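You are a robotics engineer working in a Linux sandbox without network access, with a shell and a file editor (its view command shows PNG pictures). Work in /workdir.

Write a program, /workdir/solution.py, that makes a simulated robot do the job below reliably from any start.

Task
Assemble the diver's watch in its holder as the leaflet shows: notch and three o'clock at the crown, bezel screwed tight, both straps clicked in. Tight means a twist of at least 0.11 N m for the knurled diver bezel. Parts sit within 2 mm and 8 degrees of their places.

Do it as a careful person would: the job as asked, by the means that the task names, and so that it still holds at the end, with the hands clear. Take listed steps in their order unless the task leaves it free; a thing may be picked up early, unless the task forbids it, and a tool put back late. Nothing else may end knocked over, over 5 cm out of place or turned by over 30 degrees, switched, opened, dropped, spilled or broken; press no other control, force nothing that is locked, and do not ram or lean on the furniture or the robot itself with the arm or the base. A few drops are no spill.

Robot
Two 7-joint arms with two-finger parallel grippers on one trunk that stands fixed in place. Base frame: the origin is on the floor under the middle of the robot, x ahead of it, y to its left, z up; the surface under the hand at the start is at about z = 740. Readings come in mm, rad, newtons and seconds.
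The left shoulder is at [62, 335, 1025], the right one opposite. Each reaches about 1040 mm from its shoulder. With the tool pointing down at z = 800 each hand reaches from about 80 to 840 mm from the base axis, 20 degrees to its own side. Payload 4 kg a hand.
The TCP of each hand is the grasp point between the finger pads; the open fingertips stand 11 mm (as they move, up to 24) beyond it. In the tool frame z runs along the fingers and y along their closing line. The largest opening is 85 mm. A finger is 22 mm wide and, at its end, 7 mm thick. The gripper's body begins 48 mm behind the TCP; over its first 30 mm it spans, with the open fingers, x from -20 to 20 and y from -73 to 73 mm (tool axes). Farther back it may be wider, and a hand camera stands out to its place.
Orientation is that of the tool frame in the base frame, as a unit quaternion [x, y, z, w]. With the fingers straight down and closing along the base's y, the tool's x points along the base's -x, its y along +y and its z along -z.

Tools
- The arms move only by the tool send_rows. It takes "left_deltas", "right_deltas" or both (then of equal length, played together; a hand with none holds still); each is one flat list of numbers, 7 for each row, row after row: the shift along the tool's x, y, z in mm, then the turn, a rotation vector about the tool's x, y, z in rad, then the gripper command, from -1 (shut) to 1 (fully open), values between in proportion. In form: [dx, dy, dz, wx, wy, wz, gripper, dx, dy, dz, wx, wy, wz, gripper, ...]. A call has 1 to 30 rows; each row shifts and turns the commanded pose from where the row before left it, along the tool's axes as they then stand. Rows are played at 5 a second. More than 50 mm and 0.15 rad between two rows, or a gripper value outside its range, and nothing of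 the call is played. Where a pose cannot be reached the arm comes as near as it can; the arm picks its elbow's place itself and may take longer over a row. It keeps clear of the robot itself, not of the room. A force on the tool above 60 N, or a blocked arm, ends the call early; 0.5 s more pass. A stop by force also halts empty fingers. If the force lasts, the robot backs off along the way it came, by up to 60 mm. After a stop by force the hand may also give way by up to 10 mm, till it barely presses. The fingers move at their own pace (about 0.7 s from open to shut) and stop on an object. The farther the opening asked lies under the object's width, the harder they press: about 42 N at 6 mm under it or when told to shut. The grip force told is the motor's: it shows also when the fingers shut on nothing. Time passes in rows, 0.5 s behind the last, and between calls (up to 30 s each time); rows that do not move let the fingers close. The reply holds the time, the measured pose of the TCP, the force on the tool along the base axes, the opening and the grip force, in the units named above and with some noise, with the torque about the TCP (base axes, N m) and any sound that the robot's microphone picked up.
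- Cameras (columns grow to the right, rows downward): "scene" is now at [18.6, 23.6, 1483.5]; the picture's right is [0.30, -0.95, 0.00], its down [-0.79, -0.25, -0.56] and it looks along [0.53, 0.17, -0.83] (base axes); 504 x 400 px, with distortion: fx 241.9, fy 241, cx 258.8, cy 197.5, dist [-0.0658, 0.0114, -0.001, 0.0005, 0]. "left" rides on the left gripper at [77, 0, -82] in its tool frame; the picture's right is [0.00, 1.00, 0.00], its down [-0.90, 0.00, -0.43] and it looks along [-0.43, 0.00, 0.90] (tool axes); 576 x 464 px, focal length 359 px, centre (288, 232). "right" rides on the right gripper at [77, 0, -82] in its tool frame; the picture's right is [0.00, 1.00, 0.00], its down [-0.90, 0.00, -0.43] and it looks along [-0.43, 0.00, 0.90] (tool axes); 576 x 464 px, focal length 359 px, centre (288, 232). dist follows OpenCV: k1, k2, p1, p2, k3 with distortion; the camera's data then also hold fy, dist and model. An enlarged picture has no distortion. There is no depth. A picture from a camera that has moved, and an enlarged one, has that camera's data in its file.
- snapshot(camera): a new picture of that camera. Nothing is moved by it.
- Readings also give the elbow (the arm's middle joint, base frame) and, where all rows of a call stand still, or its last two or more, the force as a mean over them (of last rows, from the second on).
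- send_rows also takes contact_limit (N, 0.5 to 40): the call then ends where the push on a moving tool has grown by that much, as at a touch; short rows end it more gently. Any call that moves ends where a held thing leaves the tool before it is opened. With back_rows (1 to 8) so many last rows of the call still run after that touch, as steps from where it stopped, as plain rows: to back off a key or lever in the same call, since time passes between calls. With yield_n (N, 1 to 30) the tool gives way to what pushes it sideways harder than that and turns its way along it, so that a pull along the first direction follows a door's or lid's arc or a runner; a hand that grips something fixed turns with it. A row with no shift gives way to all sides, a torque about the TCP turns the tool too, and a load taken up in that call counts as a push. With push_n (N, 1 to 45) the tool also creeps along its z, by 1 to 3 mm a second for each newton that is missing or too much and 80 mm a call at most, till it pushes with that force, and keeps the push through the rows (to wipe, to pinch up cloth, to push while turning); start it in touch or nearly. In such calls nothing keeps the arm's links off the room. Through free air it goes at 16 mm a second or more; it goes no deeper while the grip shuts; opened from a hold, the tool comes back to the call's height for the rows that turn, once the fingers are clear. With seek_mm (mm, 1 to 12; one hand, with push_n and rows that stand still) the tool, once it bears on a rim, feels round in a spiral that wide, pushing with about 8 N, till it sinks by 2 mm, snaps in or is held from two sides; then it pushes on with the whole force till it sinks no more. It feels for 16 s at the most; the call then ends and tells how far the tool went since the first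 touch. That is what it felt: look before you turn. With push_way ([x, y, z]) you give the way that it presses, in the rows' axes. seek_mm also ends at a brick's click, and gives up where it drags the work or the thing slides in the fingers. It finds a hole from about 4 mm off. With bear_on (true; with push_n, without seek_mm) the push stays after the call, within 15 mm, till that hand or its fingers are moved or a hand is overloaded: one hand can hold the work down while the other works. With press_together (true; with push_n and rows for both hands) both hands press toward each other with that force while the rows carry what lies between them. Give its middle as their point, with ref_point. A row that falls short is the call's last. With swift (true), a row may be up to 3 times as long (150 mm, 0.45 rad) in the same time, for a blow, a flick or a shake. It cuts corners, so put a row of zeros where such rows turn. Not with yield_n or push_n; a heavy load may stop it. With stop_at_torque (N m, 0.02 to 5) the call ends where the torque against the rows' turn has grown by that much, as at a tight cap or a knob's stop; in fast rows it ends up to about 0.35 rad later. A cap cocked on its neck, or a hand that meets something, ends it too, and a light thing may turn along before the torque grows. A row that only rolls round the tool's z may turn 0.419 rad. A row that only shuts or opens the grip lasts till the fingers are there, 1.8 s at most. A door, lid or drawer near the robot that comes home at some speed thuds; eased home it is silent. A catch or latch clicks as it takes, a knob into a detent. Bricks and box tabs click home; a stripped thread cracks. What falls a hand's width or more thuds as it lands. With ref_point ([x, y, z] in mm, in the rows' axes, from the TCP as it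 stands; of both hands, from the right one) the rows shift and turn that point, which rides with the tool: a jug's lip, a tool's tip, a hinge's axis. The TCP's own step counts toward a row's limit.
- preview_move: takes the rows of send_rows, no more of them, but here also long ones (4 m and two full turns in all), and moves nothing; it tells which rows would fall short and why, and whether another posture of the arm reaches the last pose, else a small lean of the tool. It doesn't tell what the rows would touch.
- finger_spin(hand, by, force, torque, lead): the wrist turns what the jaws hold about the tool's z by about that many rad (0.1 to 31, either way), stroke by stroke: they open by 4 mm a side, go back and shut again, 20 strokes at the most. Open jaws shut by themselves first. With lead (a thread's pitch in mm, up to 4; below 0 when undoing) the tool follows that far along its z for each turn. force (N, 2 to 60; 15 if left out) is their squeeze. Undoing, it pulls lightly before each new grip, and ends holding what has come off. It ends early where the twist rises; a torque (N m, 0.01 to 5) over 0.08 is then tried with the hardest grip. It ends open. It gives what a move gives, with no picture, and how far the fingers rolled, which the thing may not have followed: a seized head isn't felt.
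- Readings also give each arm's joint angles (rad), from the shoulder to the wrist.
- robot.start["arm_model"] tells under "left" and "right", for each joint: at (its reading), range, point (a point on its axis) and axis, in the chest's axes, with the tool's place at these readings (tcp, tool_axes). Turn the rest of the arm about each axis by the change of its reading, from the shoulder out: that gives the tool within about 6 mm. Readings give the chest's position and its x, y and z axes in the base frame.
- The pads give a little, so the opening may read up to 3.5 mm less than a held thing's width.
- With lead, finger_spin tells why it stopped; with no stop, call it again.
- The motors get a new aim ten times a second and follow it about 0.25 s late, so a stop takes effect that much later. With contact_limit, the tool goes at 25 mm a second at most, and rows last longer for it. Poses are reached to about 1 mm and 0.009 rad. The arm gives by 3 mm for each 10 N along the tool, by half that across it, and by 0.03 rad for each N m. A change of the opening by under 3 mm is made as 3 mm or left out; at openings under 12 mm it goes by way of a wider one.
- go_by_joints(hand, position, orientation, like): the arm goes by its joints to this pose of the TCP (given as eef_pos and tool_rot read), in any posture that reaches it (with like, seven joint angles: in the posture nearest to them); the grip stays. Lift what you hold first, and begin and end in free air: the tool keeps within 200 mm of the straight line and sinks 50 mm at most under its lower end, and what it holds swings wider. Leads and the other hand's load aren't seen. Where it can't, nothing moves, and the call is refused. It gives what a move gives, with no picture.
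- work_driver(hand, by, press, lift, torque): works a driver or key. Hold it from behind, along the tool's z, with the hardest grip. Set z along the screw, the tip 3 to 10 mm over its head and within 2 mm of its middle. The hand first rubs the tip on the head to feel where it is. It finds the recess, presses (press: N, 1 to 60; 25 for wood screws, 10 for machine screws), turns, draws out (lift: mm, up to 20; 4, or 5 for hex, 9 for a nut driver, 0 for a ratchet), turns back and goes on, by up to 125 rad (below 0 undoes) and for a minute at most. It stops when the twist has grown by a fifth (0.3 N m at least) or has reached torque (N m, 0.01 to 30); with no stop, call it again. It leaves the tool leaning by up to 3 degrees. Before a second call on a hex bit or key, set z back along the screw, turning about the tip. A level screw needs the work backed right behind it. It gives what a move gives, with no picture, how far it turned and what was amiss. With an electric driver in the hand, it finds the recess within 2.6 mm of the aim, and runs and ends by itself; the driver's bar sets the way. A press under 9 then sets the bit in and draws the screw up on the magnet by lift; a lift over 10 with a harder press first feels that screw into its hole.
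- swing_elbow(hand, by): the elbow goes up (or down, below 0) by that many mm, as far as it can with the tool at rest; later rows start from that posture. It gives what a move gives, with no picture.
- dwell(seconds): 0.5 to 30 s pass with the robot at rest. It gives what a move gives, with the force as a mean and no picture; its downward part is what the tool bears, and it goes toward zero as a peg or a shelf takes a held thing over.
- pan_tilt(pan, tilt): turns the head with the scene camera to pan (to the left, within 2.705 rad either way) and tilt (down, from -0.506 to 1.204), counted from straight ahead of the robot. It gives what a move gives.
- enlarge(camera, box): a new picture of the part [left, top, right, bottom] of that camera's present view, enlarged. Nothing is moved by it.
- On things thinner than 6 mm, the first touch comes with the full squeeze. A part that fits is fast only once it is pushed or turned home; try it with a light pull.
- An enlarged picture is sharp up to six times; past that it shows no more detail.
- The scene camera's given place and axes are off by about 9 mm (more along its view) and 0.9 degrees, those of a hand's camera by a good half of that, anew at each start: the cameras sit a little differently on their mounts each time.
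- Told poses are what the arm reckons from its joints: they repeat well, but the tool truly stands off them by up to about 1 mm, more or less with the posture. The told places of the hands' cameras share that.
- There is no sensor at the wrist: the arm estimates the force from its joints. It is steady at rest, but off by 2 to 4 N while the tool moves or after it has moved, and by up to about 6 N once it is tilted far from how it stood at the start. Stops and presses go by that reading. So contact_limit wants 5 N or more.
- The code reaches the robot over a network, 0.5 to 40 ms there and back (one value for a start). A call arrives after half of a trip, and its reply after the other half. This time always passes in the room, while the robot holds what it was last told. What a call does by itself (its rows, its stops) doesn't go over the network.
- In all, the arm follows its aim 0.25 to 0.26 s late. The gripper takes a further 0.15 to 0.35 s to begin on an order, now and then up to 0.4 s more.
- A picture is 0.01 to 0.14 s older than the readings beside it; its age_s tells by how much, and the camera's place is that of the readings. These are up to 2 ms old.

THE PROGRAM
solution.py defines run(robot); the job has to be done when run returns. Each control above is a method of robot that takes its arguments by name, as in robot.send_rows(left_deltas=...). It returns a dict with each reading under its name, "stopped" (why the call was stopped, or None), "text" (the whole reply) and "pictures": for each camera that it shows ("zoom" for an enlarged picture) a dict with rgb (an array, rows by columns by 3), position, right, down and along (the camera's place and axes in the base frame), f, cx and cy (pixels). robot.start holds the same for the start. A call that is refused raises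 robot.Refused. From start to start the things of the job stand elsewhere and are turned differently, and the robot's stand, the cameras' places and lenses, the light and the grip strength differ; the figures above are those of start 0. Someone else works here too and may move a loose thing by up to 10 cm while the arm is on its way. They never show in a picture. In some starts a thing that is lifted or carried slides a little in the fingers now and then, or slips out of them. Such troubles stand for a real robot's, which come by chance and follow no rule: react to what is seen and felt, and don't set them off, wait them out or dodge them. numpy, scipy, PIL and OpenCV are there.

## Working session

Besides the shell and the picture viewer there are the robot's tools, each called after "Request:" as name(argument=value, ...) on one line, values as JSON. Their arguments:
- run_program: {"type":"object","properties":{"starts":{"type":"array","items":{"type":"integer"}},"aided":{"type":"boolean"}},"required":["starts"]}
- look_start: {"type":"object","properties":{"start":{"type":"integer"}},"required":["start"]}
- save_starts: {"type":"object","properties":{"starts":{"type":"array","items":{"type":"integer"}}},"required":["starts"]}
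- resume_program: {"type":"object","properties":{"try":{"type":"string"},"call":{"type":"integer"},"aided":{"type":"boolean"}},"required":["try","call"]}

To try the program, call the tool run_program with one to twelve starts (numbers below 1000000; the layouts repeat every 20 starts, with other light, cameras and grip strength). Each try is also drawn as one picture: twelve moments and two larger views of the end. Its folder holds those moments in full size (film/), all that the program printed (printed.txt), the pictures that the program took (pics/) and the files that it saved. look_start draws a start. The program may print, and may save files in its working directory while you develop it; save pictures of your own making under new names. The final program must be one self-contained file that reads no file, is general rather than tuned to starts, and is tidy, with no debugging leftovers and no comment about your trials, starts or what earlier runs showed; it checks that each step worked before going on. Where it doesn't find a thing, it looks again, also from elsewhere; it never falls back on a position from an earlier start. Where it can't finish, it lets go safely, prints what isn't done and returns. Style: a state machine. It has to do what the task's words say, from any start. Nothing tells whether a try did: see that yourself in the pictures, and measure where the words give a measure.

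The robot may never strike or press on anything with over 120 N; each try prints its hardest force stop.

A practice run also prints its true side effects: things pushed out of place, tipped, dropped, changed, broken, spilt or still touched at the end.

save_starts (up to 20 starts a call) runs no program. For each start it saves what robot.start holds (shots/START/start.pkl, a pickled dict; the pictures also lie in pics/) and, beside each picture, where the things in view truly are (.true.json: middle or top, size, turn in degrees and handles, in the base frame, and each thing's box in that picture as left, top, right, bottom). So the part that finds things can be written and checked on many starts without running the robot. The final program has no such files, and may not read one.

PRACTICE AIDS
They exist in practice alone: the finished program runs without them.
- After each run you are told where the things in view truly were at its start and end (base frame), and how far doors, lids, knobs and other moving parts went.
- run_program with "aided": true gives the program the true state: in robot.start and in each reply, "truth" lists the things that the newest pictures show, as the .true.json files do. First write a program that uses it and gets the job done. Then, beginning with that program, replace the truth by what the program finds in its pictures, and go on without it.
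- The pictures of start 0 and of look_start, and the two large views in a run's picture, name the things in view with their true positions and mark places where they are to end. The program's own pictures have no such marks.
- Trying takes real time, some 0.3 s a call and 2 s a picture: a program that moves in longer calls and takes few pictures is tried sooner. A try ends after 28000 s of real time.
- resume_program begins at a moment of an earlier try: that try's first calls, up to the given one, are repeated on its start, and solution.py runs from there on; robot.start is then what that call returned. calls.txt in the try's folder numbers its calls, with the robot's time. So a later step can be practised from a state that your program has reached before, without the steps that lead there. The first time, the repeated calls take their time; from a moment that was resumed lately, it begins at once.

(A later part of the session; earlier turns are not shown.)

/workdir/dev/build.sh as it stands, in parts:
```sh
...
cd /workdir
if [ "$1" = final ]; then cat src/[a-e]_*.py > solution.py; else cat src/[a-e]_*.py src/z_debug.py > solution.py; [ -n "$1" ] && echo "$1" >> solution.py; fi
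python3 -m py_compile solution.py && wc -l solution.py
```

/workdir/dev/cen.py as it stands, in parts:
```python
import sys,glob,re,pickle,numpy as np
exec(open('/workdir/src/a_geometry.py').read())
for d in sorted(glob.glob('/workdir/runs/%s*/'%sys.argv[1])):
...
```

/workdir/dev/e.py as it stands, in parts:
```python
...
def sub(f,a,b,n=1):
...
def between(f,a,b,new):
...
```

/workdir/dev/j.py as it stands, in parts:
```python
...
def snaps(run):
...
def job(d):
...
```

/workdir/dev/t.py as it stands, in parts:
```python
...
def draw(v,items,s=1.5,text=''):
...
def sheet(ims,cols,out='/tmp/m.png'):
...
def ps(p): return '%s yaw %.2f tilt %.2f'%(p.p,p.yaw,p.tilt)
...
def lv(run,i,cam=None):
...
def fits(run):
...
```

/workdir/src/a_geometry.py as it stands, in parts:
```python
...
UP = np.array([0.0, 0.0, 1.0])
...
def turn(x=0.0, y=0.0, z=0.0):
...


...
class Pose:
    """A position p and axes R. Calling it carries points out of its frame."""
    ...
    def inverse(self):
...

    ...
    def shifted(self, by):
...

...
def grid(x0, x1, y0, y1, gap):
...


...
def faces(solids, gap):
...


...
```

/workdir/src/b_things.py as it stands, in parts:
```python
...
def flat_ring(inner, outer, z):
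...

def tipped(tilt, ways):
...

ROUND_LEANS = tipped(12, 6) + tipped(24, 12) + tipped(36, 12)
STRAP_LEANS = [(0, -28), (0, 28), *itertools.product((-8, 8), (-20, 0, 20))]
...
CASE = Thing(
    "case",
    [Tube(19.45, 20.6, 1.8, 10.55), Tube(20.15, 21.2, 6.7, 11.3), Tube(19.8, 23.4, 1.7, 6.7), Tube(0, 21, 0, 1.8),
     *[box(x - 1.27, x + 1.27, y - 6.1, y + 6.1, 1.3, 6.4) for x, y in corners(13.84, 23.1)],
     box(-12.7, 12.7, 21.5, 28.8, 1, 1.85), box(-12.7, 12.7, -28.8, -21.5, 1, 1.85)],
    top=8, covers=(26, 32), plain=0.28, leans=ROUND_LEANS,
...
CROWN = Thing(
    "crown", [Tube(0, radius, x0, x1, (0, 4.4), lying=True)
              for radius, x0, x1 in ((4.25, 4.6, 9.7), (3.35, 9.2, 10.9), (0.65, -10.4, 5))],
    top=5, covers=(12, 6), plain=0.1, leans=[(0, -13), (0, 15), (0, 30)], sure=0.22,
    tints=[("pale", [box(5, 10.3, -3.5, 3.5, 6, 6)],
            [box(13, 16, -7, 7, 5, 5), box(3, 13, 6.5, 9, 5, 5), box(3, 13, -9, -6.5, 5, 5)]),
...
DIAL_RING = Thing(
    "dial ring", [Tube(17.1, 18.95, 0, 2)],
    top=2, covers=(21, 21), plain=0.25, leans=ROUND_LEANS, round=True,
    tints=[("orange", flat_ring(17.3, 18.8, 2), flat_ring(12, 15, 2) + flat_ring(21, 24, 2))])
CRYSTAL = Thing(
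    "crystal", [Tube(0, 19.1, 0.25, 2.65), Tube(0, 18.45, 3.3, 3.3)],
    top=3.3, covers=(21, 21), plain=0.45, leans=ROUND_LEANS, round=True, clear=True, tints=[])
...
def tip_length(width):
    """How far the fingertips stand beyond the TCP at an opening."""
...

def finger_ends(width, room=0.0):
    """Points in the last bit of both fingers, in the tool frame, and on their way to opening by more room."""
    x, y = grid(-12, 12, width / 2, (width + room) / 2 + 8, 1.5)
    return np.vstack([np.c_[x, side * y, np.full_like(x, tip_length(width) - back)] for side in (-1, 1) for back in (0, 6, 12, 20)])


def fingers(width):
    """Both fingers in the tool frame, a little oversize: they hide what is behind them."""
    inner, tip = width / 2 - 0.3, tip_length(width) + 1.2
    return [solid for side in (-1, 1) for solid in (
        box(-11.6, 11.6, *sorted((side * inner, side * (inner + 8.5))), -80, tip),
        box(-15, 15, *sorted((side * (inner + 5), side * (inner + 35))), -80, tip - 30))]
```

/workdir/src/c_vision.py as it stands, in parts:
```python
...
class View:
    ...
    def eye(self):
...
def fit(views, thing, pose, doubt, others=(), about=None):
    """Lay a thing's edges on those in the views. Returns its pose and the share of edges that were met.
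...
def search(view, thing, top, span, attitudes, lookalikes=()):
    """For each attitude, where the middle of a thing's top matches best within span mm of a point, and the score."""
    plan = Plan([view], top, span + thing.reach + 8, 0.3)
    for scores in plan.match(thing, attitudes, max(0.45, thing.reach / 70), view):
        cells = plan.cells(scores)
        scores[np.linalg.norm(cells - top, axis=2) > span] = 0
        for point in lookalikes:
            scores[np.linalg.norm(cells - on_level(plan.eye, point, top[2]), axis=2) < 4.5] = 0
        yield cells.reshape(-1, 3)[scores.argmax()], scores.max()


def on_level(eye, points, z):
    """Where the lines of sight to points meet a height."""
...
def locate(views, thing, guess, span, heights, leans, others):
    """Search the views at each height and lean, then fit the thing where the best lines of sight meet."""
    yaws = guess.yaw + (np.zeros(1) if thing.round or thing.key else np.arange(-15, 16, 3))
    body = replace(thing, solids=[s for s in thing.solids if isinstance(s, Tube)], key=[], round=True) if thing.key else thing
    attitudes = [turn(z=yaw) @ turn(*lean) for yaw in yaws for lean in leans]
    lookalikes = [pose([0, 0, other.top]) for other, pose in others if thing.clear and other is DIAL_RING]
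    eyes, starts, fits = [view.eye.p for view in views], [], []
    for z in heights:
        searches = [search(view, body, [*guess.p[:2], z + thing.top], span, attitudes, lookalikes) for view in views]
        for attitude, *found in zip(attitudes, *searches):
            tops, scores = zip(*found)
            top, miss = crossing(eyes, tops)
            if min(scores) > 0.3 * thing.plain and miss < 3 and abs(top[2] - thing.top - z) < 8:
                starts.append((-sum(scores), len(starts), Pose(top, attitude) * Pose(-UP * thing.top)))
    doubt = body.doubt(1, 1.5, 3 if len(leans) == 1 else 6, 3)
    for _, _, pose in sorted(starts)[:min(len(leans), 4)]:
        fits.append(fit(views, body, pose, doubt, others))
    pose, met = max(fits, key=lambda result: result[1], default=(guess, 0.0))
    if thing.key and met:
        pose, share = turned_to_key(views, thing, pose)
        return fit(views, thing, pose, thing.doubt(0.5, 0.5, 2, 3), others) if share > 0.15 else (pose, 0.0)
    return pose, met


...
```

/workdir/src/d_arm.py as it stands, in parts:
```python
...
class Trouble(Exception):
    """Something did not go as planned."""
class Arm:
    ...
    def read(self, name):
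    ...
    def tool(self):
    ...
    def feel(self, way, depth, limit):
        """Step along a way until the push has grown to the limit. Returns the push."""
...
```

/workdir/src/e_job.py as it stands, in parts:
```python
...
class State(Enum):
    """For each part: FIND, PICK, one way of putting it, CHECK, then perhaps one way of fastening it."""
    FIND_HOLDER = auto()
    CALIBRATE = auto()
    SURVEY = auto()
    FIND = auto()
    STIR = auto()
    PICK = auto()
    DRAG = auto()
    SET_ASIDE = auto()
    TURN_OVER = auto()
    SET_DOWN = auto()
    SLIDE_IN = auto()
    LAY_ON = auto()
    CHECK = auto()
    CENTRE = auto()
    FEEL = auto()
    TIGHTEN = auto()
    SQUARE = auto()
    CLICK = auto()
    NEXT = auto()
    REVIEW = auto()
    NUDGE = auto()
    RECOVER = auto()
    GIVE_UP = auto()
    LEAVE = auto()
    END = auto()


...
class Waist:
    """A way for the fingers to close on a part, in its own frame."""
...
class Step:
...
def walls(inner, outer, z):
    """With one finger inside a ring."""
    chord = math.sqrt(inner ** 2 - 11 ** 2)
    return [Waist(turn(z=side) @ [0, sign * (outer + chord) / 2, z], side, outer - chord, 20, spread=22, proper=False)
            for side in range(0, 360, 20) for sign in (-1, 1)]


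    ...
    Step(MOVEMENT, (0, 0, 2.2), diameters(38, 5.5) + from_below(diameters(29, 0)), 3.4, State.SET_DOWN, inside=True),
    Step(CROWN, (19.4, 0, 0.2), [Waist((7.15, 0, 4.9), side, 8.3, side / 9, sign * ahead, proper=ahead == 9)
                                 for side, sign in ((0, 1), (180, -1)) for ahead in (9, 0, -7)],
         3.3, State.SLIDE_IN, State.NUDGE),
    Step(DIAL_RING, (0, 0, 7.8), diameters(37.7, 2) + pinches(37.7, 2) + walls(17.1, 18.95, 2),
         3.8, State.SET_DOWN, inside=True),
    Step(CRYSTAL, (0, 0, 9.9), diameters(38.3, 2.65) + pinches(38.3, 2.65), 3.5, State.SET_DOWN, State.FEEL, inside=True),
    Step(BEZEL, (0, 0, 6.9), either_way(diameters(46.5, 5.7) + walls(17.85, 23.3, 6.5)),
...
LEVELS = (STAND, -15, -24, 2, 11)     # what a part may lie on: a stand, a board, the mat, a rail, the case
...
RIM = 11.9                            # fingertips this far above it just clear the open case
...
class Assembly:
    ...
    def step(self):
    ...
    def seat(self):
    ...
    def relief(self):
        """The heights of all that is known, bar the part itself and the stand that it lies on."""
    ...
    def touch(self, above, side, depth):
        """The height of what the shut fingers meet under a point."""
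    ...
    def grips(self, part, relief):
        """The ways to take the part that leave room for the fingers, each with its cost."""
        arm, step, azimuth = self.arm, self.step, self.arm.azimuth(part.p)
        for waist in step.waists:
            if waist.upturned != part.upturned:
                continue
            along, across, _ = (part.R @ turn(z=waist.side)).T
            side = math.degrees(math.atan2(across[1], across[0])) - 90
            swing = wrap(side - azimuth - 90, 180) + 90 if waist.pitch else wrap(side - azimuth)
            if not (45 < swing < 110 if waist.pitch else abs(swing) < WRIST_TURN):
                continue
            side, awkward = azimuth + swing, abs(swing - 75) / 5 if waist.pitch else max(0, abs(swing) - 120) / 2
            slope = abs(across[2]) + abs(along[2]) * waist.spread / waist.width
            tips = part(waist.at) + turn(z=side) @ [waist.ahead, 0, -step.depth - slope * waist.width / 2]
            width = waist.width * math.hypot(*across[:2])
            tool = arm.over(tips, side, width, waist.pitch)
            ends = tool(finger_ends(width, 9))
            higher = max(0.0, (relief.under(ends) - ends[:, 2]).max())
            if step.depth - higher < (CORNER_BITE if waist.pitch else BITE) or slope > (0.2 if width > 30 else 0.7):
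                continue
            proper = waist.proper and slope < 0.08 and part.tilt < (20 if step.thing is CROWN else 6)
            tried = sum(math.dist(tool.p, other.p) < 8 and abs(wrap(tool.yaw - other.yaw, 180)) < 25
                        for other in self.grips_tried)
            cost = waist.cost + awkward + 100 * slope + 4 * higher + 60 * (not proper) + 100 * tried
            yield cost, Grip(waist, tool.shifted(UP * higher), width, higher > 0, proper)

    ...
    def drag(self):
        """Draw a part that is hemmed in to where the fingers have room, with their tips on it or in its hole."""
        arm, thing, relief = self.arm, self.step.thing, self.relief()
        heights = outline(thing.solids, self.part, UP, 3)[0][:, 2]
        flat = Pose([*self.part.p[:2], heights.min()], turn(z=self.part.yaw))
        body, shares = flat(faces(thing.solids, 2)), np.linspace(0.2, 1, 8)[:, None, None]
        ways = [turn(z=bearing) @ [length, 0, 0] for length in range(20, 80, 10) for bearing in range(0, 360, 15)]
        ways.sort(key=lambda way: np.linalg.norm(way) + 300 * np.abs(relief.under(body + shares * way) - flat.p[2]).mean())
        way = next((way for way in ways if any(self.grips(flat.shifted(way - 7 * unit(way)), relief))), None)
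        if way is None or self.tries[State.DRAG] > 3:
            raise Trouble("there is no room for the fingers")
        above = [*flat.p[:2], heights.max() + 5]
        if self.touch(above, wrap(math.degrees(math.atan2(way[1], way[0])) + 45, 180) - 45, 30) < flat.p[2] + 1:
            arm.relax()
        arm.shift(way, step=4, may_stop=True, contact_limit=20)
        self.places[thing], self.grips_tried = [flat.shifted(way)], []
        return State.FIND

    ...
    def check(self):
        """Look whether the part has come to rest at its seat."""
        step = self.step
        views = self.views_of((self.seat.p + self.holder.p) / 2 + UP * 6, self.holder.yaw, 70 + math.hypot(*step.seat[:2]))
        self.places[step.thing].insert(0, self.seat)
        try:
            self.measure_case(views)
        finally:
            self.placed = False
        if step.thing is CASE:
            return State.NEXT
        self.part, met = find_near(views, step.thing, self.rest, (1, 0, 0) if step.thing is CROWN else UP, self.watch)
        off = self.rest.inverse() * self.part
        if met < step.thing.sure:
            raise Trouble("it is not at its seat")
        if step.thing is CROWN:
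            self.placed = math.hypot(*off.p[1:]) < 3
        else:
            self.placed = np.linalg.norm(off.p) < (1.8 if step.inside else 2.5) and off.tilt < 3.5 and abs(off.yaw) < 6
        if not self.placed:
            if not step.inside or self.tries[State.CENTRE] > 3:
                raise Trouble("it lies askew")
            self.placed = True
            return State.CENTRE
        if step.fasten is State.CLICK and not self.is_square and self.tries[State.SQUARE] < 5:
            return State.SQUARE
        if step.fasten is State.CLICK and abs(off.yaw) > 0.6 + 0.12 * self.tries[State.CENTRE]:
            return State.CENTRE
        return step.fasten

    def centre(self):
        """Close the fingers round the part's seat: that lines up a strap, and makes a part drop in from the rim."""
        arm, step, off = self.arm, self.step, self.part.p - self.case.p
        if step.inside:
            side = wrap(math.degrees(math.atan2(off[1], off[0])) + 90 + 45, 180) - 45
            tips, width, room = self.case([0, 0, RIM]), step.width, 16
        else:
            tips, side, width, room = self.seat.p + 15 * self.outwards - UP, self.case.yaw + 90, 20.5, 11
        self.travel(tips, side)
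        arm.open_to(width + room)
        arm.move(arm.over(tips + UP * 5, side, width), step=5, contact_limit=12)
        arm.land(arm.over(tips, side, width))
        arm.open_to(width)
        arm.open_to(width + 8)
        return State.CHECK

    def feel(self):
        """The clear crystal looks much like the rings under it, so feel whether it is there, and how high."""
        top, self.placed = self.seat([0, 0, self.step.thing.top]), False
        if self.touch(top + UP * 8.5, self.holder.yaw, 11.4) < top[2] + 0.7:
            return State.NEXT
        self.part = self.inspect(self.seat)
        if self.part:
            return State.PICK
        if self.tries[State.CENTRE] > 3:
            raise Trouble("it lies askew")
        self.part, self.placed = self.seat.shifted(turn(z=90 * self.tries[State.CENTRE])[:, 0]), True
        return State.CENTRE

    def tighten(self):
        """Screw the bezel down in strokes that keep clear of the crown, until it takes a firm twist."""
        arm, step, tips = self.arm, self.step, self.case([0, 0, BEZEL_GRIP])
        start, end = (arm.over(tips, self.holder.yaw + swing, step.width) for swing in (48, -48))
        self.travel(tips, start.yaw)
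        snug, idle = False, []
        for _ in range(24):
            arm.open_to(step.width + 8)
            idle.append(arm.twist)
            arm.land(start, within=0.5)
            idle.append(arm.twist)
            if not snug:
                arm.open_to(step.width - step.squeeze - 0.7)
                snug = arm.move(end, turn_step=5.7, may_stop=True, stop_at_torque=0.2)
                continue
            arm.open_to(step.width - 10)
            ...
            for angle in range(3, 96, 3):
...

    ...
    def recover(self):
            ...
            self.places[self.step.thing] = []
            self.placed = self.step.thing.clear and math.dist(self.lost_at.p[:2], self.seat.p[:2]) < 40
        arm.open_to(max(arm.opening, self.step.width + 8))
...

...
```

View /tmp/m.png

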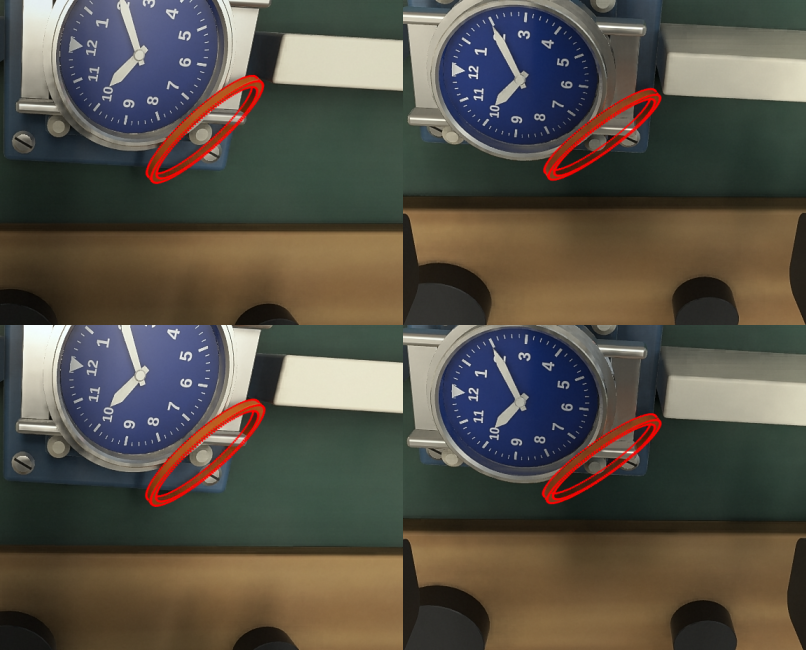

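```bash
cd /workdir; cat > /tmp/ed3.py <<'E'
exec(open('/workdir/dev/e.py').read())
A,B,C,D,J,Z='a_geometry.py','b_things.py','c_vision.py','d_arm.py','e_job.py','z_debug.py'
sub(B,'tipped(24, 12) + tipped(36, 12)','tipped(24, 12) + tipped(36, 12) + tipped(48, 16) + tipped(58, 18)')
between(B,'def finger_ends(','def fingers(','''def finger_ends(width, room=0.0):
    """Points in the lower part of both fingers, in the tool frame, and on their way to opening by more room."""
    points = []
    for back in (0, 6, 12, 20, 27, 35, 45, 55):
        half, thick = (12, 8) if back < 30 else (15, back - 15)
        x, y = grid(-half, half, width / 2, (width + room) / 2 + thick, 1.5 + back / 20)
        points += [np.c_[x, side * y, np.full_like(x, tip_length(width) - back)] for side in (-1, 1)]
    return np.vstack(points)


''')
sub(C,'on_level(plan.eye, point, top[2]), axis=2) < 4.5]','on_level(plan.eye, point, top[2]), axis=2) < 5]')
sub(C,'''    for _, _, pose in sorted(starts)[:min(len(leans), 4)]:
        fits.append(fit(views, body, pose, doubt, others))
''','''    for _, _, start in sorted(starts)[:20]:
        pose, met = fit(views, body, start, doubt, others)
        if all(math.dist(pose.p[:2], point[:2]) > 5 for point in lookalikes):
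            fits.append((pose, met))
        if len(fits) == min(len(leans), 4):
            break
''')
between(J,'    Step(CROWN,','    Step(DIAL_RING','''    Step(CROWN, (19.4, 0, 0.2), [Waist((7.15, 0, 4.9), side, 8.3, side / 9, sign * ahead, proper=ahead == 9)
                                 for side, sign in ((0, 1), (180, -1)) for ahead in (9, 0, -7)]
         + [Waist((0.25, 0, 4.9), side, 21.3, 10, ahead, proper=False) for side in (-90, 90) for ahead in (0, 7, -7)],
         3.3, State.SLIDE_IN, State.NUDGE),
''')
sub(J,'''        body, shares = flat(faces(thing.solids, 2)), np''','''        body, shares = flat(faces(thing.solids + flat_ring(0, 14, 0), 2)), np''')
E
python3 /tmp/ed3.py; cat > /tmp/t8.py <<'E'
exec(open('dev/j.py').read())
def show(j):
    g=sorted(j.grips(j.part,j.relief()),key=lambda o:o[0]); print(j.step.thing.name,ps(j.part),len(g),[(round(c),round(x.tool.yaw),round(x.width,1),x.waist.ahead) for c,x in g[:4]])
for r in ('062_start128','062_start129'):
    j=job([x for x in snaps(r) if x['state']=='DRAG'][0]); show(j)
j=job([x for x in snaps('062_start130') if x['state']=='PICK' and x['step']==5][1]); show(j)
j=job([x for x in snaps('062_start126') if x['state']=='STIR'][0])
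vs=[lv('062_start126',i) for i in (108,109)]
j.part=locate(vs,DIAL_RING,Pose([498,183,759],turn(z=-90)),30,j.holder.p[2]+np.array(LEVELS),DIAL_RING.leans,j.watch)[0]; show(j)
for r,ids in (('062_start127',(109,110)),('062_start131',(92,93))):
    j=job([x for x in snaps(r) if x['state']=='FEEL'][0]); vs=[lv(r,i) for i in ids]; t=time.time()
    p,m=locate(vs,CRYSTAL,j.seat,30,j.holder.p[2]+np.array(LEVELS),[(0,0)]+CRYSTAL.leans,j.watch); print(ps(j.holder.inverse()*p),m,time.time()-t)
r='061_start125'; 
for name,ids,p,met,p0,doubt,others,about,state in fits(r):
    if name=='crystal' and state=='FIND': last=ids
j=job([x for x in snaps(r) if x['step']==5][-1]); vs=[lv(r,i) for i in last]
p,m=locate(vs,CRYSTAL,j.seat,30,j.holder.p[2]+np.array(LEVELS),[(0,0)]+CRYSTAL.leans,j.watch); print(last,p.p,ps(j.holder.inverse()*p),m,vs[0].d['truth']['thick diver crystal'])
sheet([draw(v,[(CRYSTAL,p)],1.0) for v in vs],2)
E
python3 /tmp/t8.py;  grep -v "key \| cal \| \. \|land \|fit " runs/062_start130/log.txt | awk "/DROP/{n++} n==3" | cut -c1-150 | sed 's/  */ /g' | head -30
```

```text
crown [682.8    1.59 748.91] yaw -111.00 tilt 0.00 2 [(70, -21, 21.3, 0), (70, -21, 21.3, -7)]
crown [525.49  88.66 749.31] yaw -85.46 tilt 0.00 2 [(70, 5, 21.3, 0), (70, 5, 21.3, -7)]
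crystal [534.72 227.49 739.81] yaw -94.26 tilt 0.00 3 [(47, 71, 38.3, 0.0), (49, 41, 38.3, 0.0), (50, 86, 38.3, 0.0)]
dial ring [499.39 174.39 763.61] yaw -106.17 tilt 56.26 0 []
[ 3.99 -1.81 11.59] yaw 3.23 tilt 23.28 0.26712491683276685 12.602597713470459
[-0.98 -0.03  9.9 ] yaw -0.12 tilt 0.00 0.0 12.348273515701294
[156, 157] [518.65 216.56 753.48] [-11.5   -1.13 -10.24] yaw 8.64 tilt 58.00 0.0 ([512.0, 214.0, 777.0], -90.0, 0, [775.0, 779.0])
 DROP at row 4 of 6
 T blue dial movement [565.0, 223.0, 744.0] 85.0 180 [740.0, 747.0]
 TROUBLE Trouble('dropped on purpose')
RECOVER movement call 237 t 391 cpu 122 w 46.0/0.1 
FIND movement call 242 t 402 cpu 122 w 84.6/0.1 
 stray [561.2 221.6 763.81]
 survey movement [(560.0, 222.0, 0)]
PICK movement call 259 t 417 cpu 138 w 84.6/0.0 
 grip of 28 part [563.37 222.58 746.27] yaw -94.2 tilt 2.7 cost 4 side 86 tips [ 0. 0. -3.93] w 29.0 pitch 0.0 grounded False proper True
 T blue dial movement [564.0, 222.0, 744.0] 85.0 180 [740.0, 747.0]
TURN_OVER movement call 272 t 451 cpu 138 w 30.0/18.2 
 T blue dial movement [564.0, 222.0, 788.0] 85.0 180 [785.0, 792.0]
 T blue dial movement [482.0, 278.0, 875.0] 42.0 180 [871.0, 878.0]
 T blue dial movement [400.0, 334.0, 962.0] 0.0 180 [958.0, 965.0]
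 T blue dial movement [400.0, 334.0, 962.0] -1.0 180 [958.0, 965.0]
 T blue dial movement [431.0, 196.0, 936.0] -9.0 149 [920.0, 952.0]
 T blue dial movement [457.0, 59.0, 916.0] -13.0 119 [891.0, 941.0]
 T blue dial movement [482.0, -73.0, 899.0] 0.0 90 [872.0, 926.0]
 T blue dial movement [482.0, -73.0, 899.0] 0.0 90 [872.0, 925.0]
 T blue dial movement [482.0, -73.0, 899.0] 0.0 90 [872.0, 926.0]
 T blue dial movement [482.0, -72.0, 899.0] 0.0 90 [872.0, 925.0]
 T blue dial movement [482.0, -73.0, 899.0] 0.0 90 [872.0, 925.0]
 T blue dial movement [482.0, -73.0, 898.0] 0.0 90 [871.0, 925.0]
 T blue dial movement [482.0, -72.0, 898.0] 0.0 90 [871.0, 925.0]
 T blue dial movement [482.0, -73.0, 898.0] 0.0 90 [871.0, 925.0]
 T blue dial movement [482.0, -132.0, 900.0] 0.0 90 [873.0, 927.0]
 T blue dial movement [452.0, -195.0, 918.0] 48.0 62 [893.0, 943.0]
 T blue dial movement [424.0, -264.0, 938.0] 79.0 32 [921.0, 954.0]
 T blue dial movement [400.0, -333.0, 963.0] 95.0 3 [958.0, 968.0]
 ! 303 send_rows ['heard: thud', 'stopped in row 14 (right hand): the held thing left the tool; the commanded pose is now the measured one']
```

View /tmp/m.png

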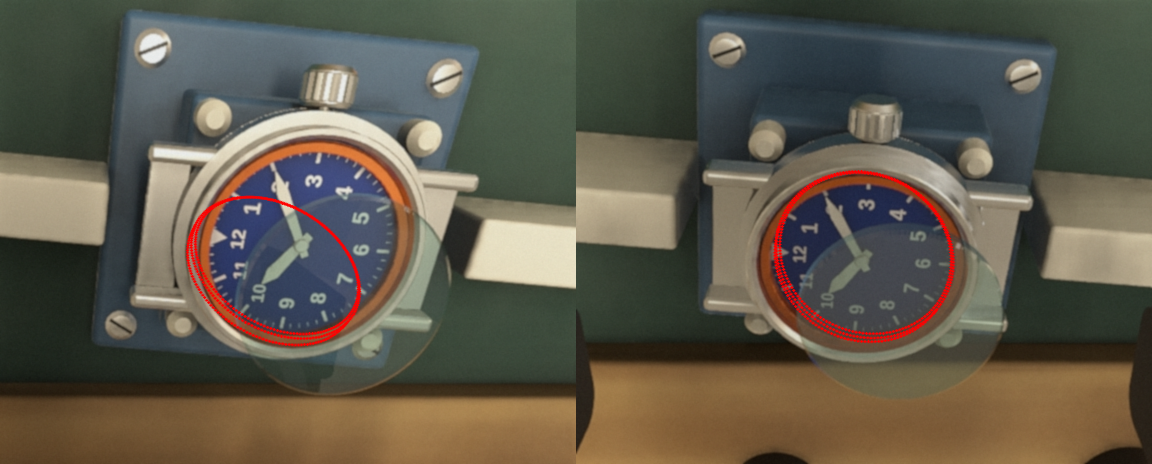

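```bash
cd /workdir; cat > /tmp/ed4.py <<'E'
exec(open('/workdir/dev/e.py').read())
A,B,C,D,J,Z='a_geometry.py','b_things.py','c_vision.py','d_arm.py','e_job.py','z_debug.py'
sub(C,'on_level(plan.eye, point, top[2]), axis=2) < 5]','on_level(plan.eye, point, top[2]), axis=2) < thing.reach]')
between(C,'    for _, _, start in sorted(starts)[:20]:','    pose, met = max(fits','''    fits = [fit(views, body, pose, doubt, others) for _, _, pose in sorted(starts)[:min(len(leans), 4)]]
''')
sub(C,'eyes, starts, fits = [view.eye.p for view in views], [], []','eyes, starts = [view.eye.p for view in views], []')
sub(J,'3.5, State.SET_DOWN, State.FEEL, inside=True)','3.5, State.SET_DOWN, inside=True)')
sub(J,'''        if step.thing is CASE:
            return State.NEXT
        self.part, met''','''        if step.thing is CASE or step.thing.clear:
            return State.FEEL if step.thing.clear else State.NEXT
        self.part, met''')
between(J,'    def feel(self):','    def tighten(','')
sub(J,'''    def centre(self):''','''    def feel(self):
        """The clear crystal cannot be told from the rings under it, so feel whether it is there, and how high."""
        top = self.seat([0, 0, self.step.thing.top])
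        if self.touch(top + UP * 8.5, self.holder.yaw, 11.4) < top[2] + 0.7:
            return State.NEXT
        if self.tries[State.CENTRE] > 5:
            raise Trouble("it lies askew")
        self.part, self.placed = self.seat.shifted(turn(z=90 * self.tries[State.CENTRE])[:, 0]), True
        return State.CENTRE

    def centre(self):''')
sub(J,'''    CENTRE = auto()
    FEEL = auto()
''','''    FEEL = auto()
    CENTRE = auto()
''')
sub(J,'self.case([0, 0, RIM]), step.width, 16','self.case([0, 0, RIM]), step.width, 40')
sub(J,'self.placed = self.step.thing.clear and math.dist(self.lost_at.p[:2], self.seat.p[:2]) < 40','self.placed = self.step.thing.clear                         # if it lies on the case, only touch tells')
sub(J,'for side in range(0, 360, 20) for sign','for side in range(0, 360, 12) for sign')
sub(J,'slope > (0.2 if width > 30 else 0.7)','slope > (0.2 if width > 30 else 1)')
E
python3 /tmp/ed4.py; cat > /tmp/t8.py <<'E'
exec(open('dev/j.py').read())
def show(j):
    t=time.time(); g=sorted(j.grips(j.part,j.relief()),key=lambda o:o[0]); print(j.step.thing.name,ps(j.part),len(g),[(round(c),round(x.tool.yaw),round(x.width,1),x.waist.ahead) for c,x in g[:4]],time.time()-t)
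j=job([x for x in snaps('062_start126') if x['state']=='STIR'][0])
vs=[lv('062_start126',i) for i in (108,109)]
j.part=locate(vs,DIAL_RING,Pose([498,183,759],turn(z=-90)),30,j.holder.p[2]+np.array(LEVELS),DIAL_RING.leans,j.watch)[0]; show(j)
for r in ('060_start110','060_start113','060_start118'):
  print([ (lambda g:(round(g[0]),g[1].proper))(min(job(d).grips(job(d).part,job(d).relief()),key=lambda o:o[0])) for d in snaps(r) if d['state']=='PICK'])
E
python3 /tmp/t8.py; grep -v "key \| cal \| \. \|land \|fit " runs/062_start130/log.txt | awk "/DROP/{n++} n==3" | cut -c1-150 | sed 's/  */ /g' | sed -n 31,50p;  grep -v "key \| cal \| \. \|fit " runs/062_start130/log.txt | awk "/DROP/{n++} n==5||n==8" | grep -v "T steel\|T notch\|T blue\|T stem" | cut -c1-150 | sed 's/  */ /g' | awk '/SET_DOWN|LAY_ON/{s=1} /DROP/{s=0} !s'
```

```text
dial ring [499.39 174.39 763.61] yaw -106.17 tilt 56.26 0 [] 0.07520484924316406
[(0, True), (0, True), (0, True), (0, True), (0, True), (0, True), (0, True), (0, True), (0, True)]
[(0, True), (0, True), (0, True), (0, True), (0, True), (0, True), (0, True), (0, True), (0, True)]
[(0, True), (0, True), (0, True), (0, True), (0, True), (0, True), (0, True), (0, True), (0, True)]
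 T blue dial movement [556.0, -102.0, 744.0] 99.0 0 [740.0, 747.0]
 TROUBLE Trouble('stopped in row 14 (right hand): the held thing left the tool; the commanded pose is now the measured one')
RECOVER movement call 306 t 494 cpu 139 w 42.1/0.0 
FIND movement call 312 t 521 cpu 139 w 84.6/0.1 
 stray [551.6 -88.8 763.81]
 survey movement [(551.0, -89.0, 0)]
PICK movement call 341 t 581 cpu 186 w 84.6/0.1 
 grip of 6 part [ 554.89 -101.93 739.81] yaw 98.4 tilt 0.0 cost 4 side 83 tips [0. 0. 2.1] w 38.0 pitch 0.0 grounded False proper True
 T blue dial movement [556.0, -102.0, 744.0] 98.0 0 [740.0, 747.0]
SET_DOWN movement call 353 t 617 cpu 186 w 37.8/18.4 
 T blue dial movement [555.0, -102.0, 788.0] 98.0 0 [784.0, 791.0]
 T blue dial movement [559.0, -38.0, 788.0] 52.0 0 [784.0, 791.0]
 T blue dial movement [562.0, 27.0, 788.0] 4.0 0 [784.0, 791.0]
 T blue dial movement [565.0, 91.0, 788.0] -43.0 0 [784.0, 791.0]
 T blue dial movement [565.0, 91.0, 787.0] -43.0 0 [784.0, 791.0]
 T blue dial movement [568.0, 156.0, 787.0] -90.0 0 [784.0, 791.0]
 T blue dial movement [568.0, 154.0, 784.0] -90.0 0 [780.0, 788.0]
 T blue dial movement [569.0, 155.0, 777.0] -90.0 0 [773.0, 781.0]
 T steel diver case [569.0, 155.0, 770.0] -90.0 0 [764.0, 776.0]
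 T blue dial movement [568.0, 156.0, 777.0] -90.0 0 [773.0, 781.0]
 DROP at row 6 of 9
 T orange dial ring [564.0, 222.0, 743.0] -120.0 5 [740.0, 746.0]
 T orange dial ring [565.0, 222.0, 741.0] -119.0 0 [740.0, 742.0]
 TROUBLE Trouble('dropped on purpose')
RECOVER dial ring call 477 t 782 cpu 204 w 46.4/0.2 
FIND dial ring call 482 t 792 cpu 204 w 85.0/0.1 
 stray [575.6 223.2 763.81]
 survey dial ring [(559.0, 221.0, 0), (548.0, 194.0, 0), (586.0, 232.0, 0)]
PICK dial ring call 499 t 808 cpu 213 w 85.0/0.1 
 grip of 4 part [563.78 221.79 739.81] yaw -94.2 tilt 0.0 cost 50 side 56 tips [4.38 6.43 8.14] w 37.7 pitch 45 grounded True proper True
 land 1 [ 0. -0.76 5.29] yaw 0.57 F [-1.6 0.5 10.2]
 TROUBLE Trouble('something is in the way of the hand')
RECOVER dial ring call 510 t 831 cpu 213 w 47.2/0.3 
FIND dial ring call 515 t 842 cpu 213 w 85.0/0.0 
PICK dial ring call 521 t 847 cpu 220 w 85.0/0.1 
 grip of 4 part [563.58 221.84 739.81] yaw -94.2 tilt 0.0 cost 53 side 86 tips [0.58 7.76 8.14] w 37.7 pitch 45 grounded True proper True
 land 2 [-0.07 -0.08 0.14] yaw -0.17 F [-1.9 0.2 -0.3]
 T orange dial ring [564.0, 222.0, 741.0] -119.0 0 [740.0, 742.0]
 DROP at row 1 of 7
 T short diver strap [573.0, 60.0, 752.0] -84.0 0 [749.0, 754.0]
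 TROUBLE Trouble('dropped on purpose')
RECOVER short strap call 834 t 1333 cpu 278 w 30.8/0.0 
FIND short strap call 839 t 1340 cpu 278 w 85.0/0.2 
 stray [585.2 66.4 763.81]
 survey short strap [(569.0, 64.0, -84), (504.0, 56.0, 100)]
PICK short strap call 853 t 1354 cpu 307 w 85.0/0.1 
 grip of 3 part [571.56 59.81 748.81] yaw -84.5 tilt 0.0 cost 9 side 6 tips [-37.82 -3.64 0. ] w 22.9 pitch 0.0 grounded True proper True
 land 1 [-0.21 -3.3 7.85] yaw -0.35 F [-1.7 -0.5 12. ]
 TROUBLE Trouble('something is in the way of the hand')
RECOVER short strap call 857 t 1385 cpu 307 w 33.1/2.1 
FIND short strap call 862 t 1393 cpu 307 w 85.0/0.1 
PICK short strap call 866 t 1396 cpu 332 w 85.0/0.0 
 grip of 3 part [571.86 59.97 748.81] yaw -84.5 tilt 0.0 cost 10 side 5 tips [-1.99 -0.19 0. ] w 22.5 pitch 0.0 grounded True proper True
 ! 869 send_rows ["stopped in row 8 (left hand): the force on the tool changed by as much as was asked; the commanded pose now lies on the row's 
 TROUBLE Trouble("stopped in row 8 (left hand): the force on the tool changed by as much as was asked; the commanded pose now lies on the row's line,
RECOVER short strap call 869 t 1426 cpu 332 w 31.2/0.1 
FIND short strap call 874 t 1434 cpu 332 w 84.6/0.0 
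PICK short strap call 878 t 1437 cpu 356 w 84.6/0.1 
 grip of 3 part [571.92 59.85 748.81] yaw -84.5 tilt 0.0 cost 12 side 5 tips [11.95 1.14 0. ] w 21.9 pitch 0.0 grounded True proper True
 land 1 [-0.16 -0. 0.3 ] yaw 0.03 F [-0.7 0.4 0.2]
```

```bash
cd /workdir; ls; wc -l src/*; cat dev/build.sh; ls runs | tail -5
```

```text
__pycache__
dev
pics
runs
shots
solution.py
src
start0
   206 src/a_geometry.py
   169 src/b_things.py
   395 src/c_vision.py
   238 src/d_arm.py
   833 src/e_job.py
   157 src/z_debug.py
  1998 total
#!/bin/bash
cd /workdir
if [ "$1" = final ]; then cat src/[a-e]_*.py > solution.py; else cat src/[a-e]_*.py src/z_debug.py > solution.py; [ -n "$1" ] && echo "$1" >> solution.py; fi
python3 -m py_compile solution.py && wc -l solution.py
062_start127
062_start128
062_start129
062_start130
062_start131
```

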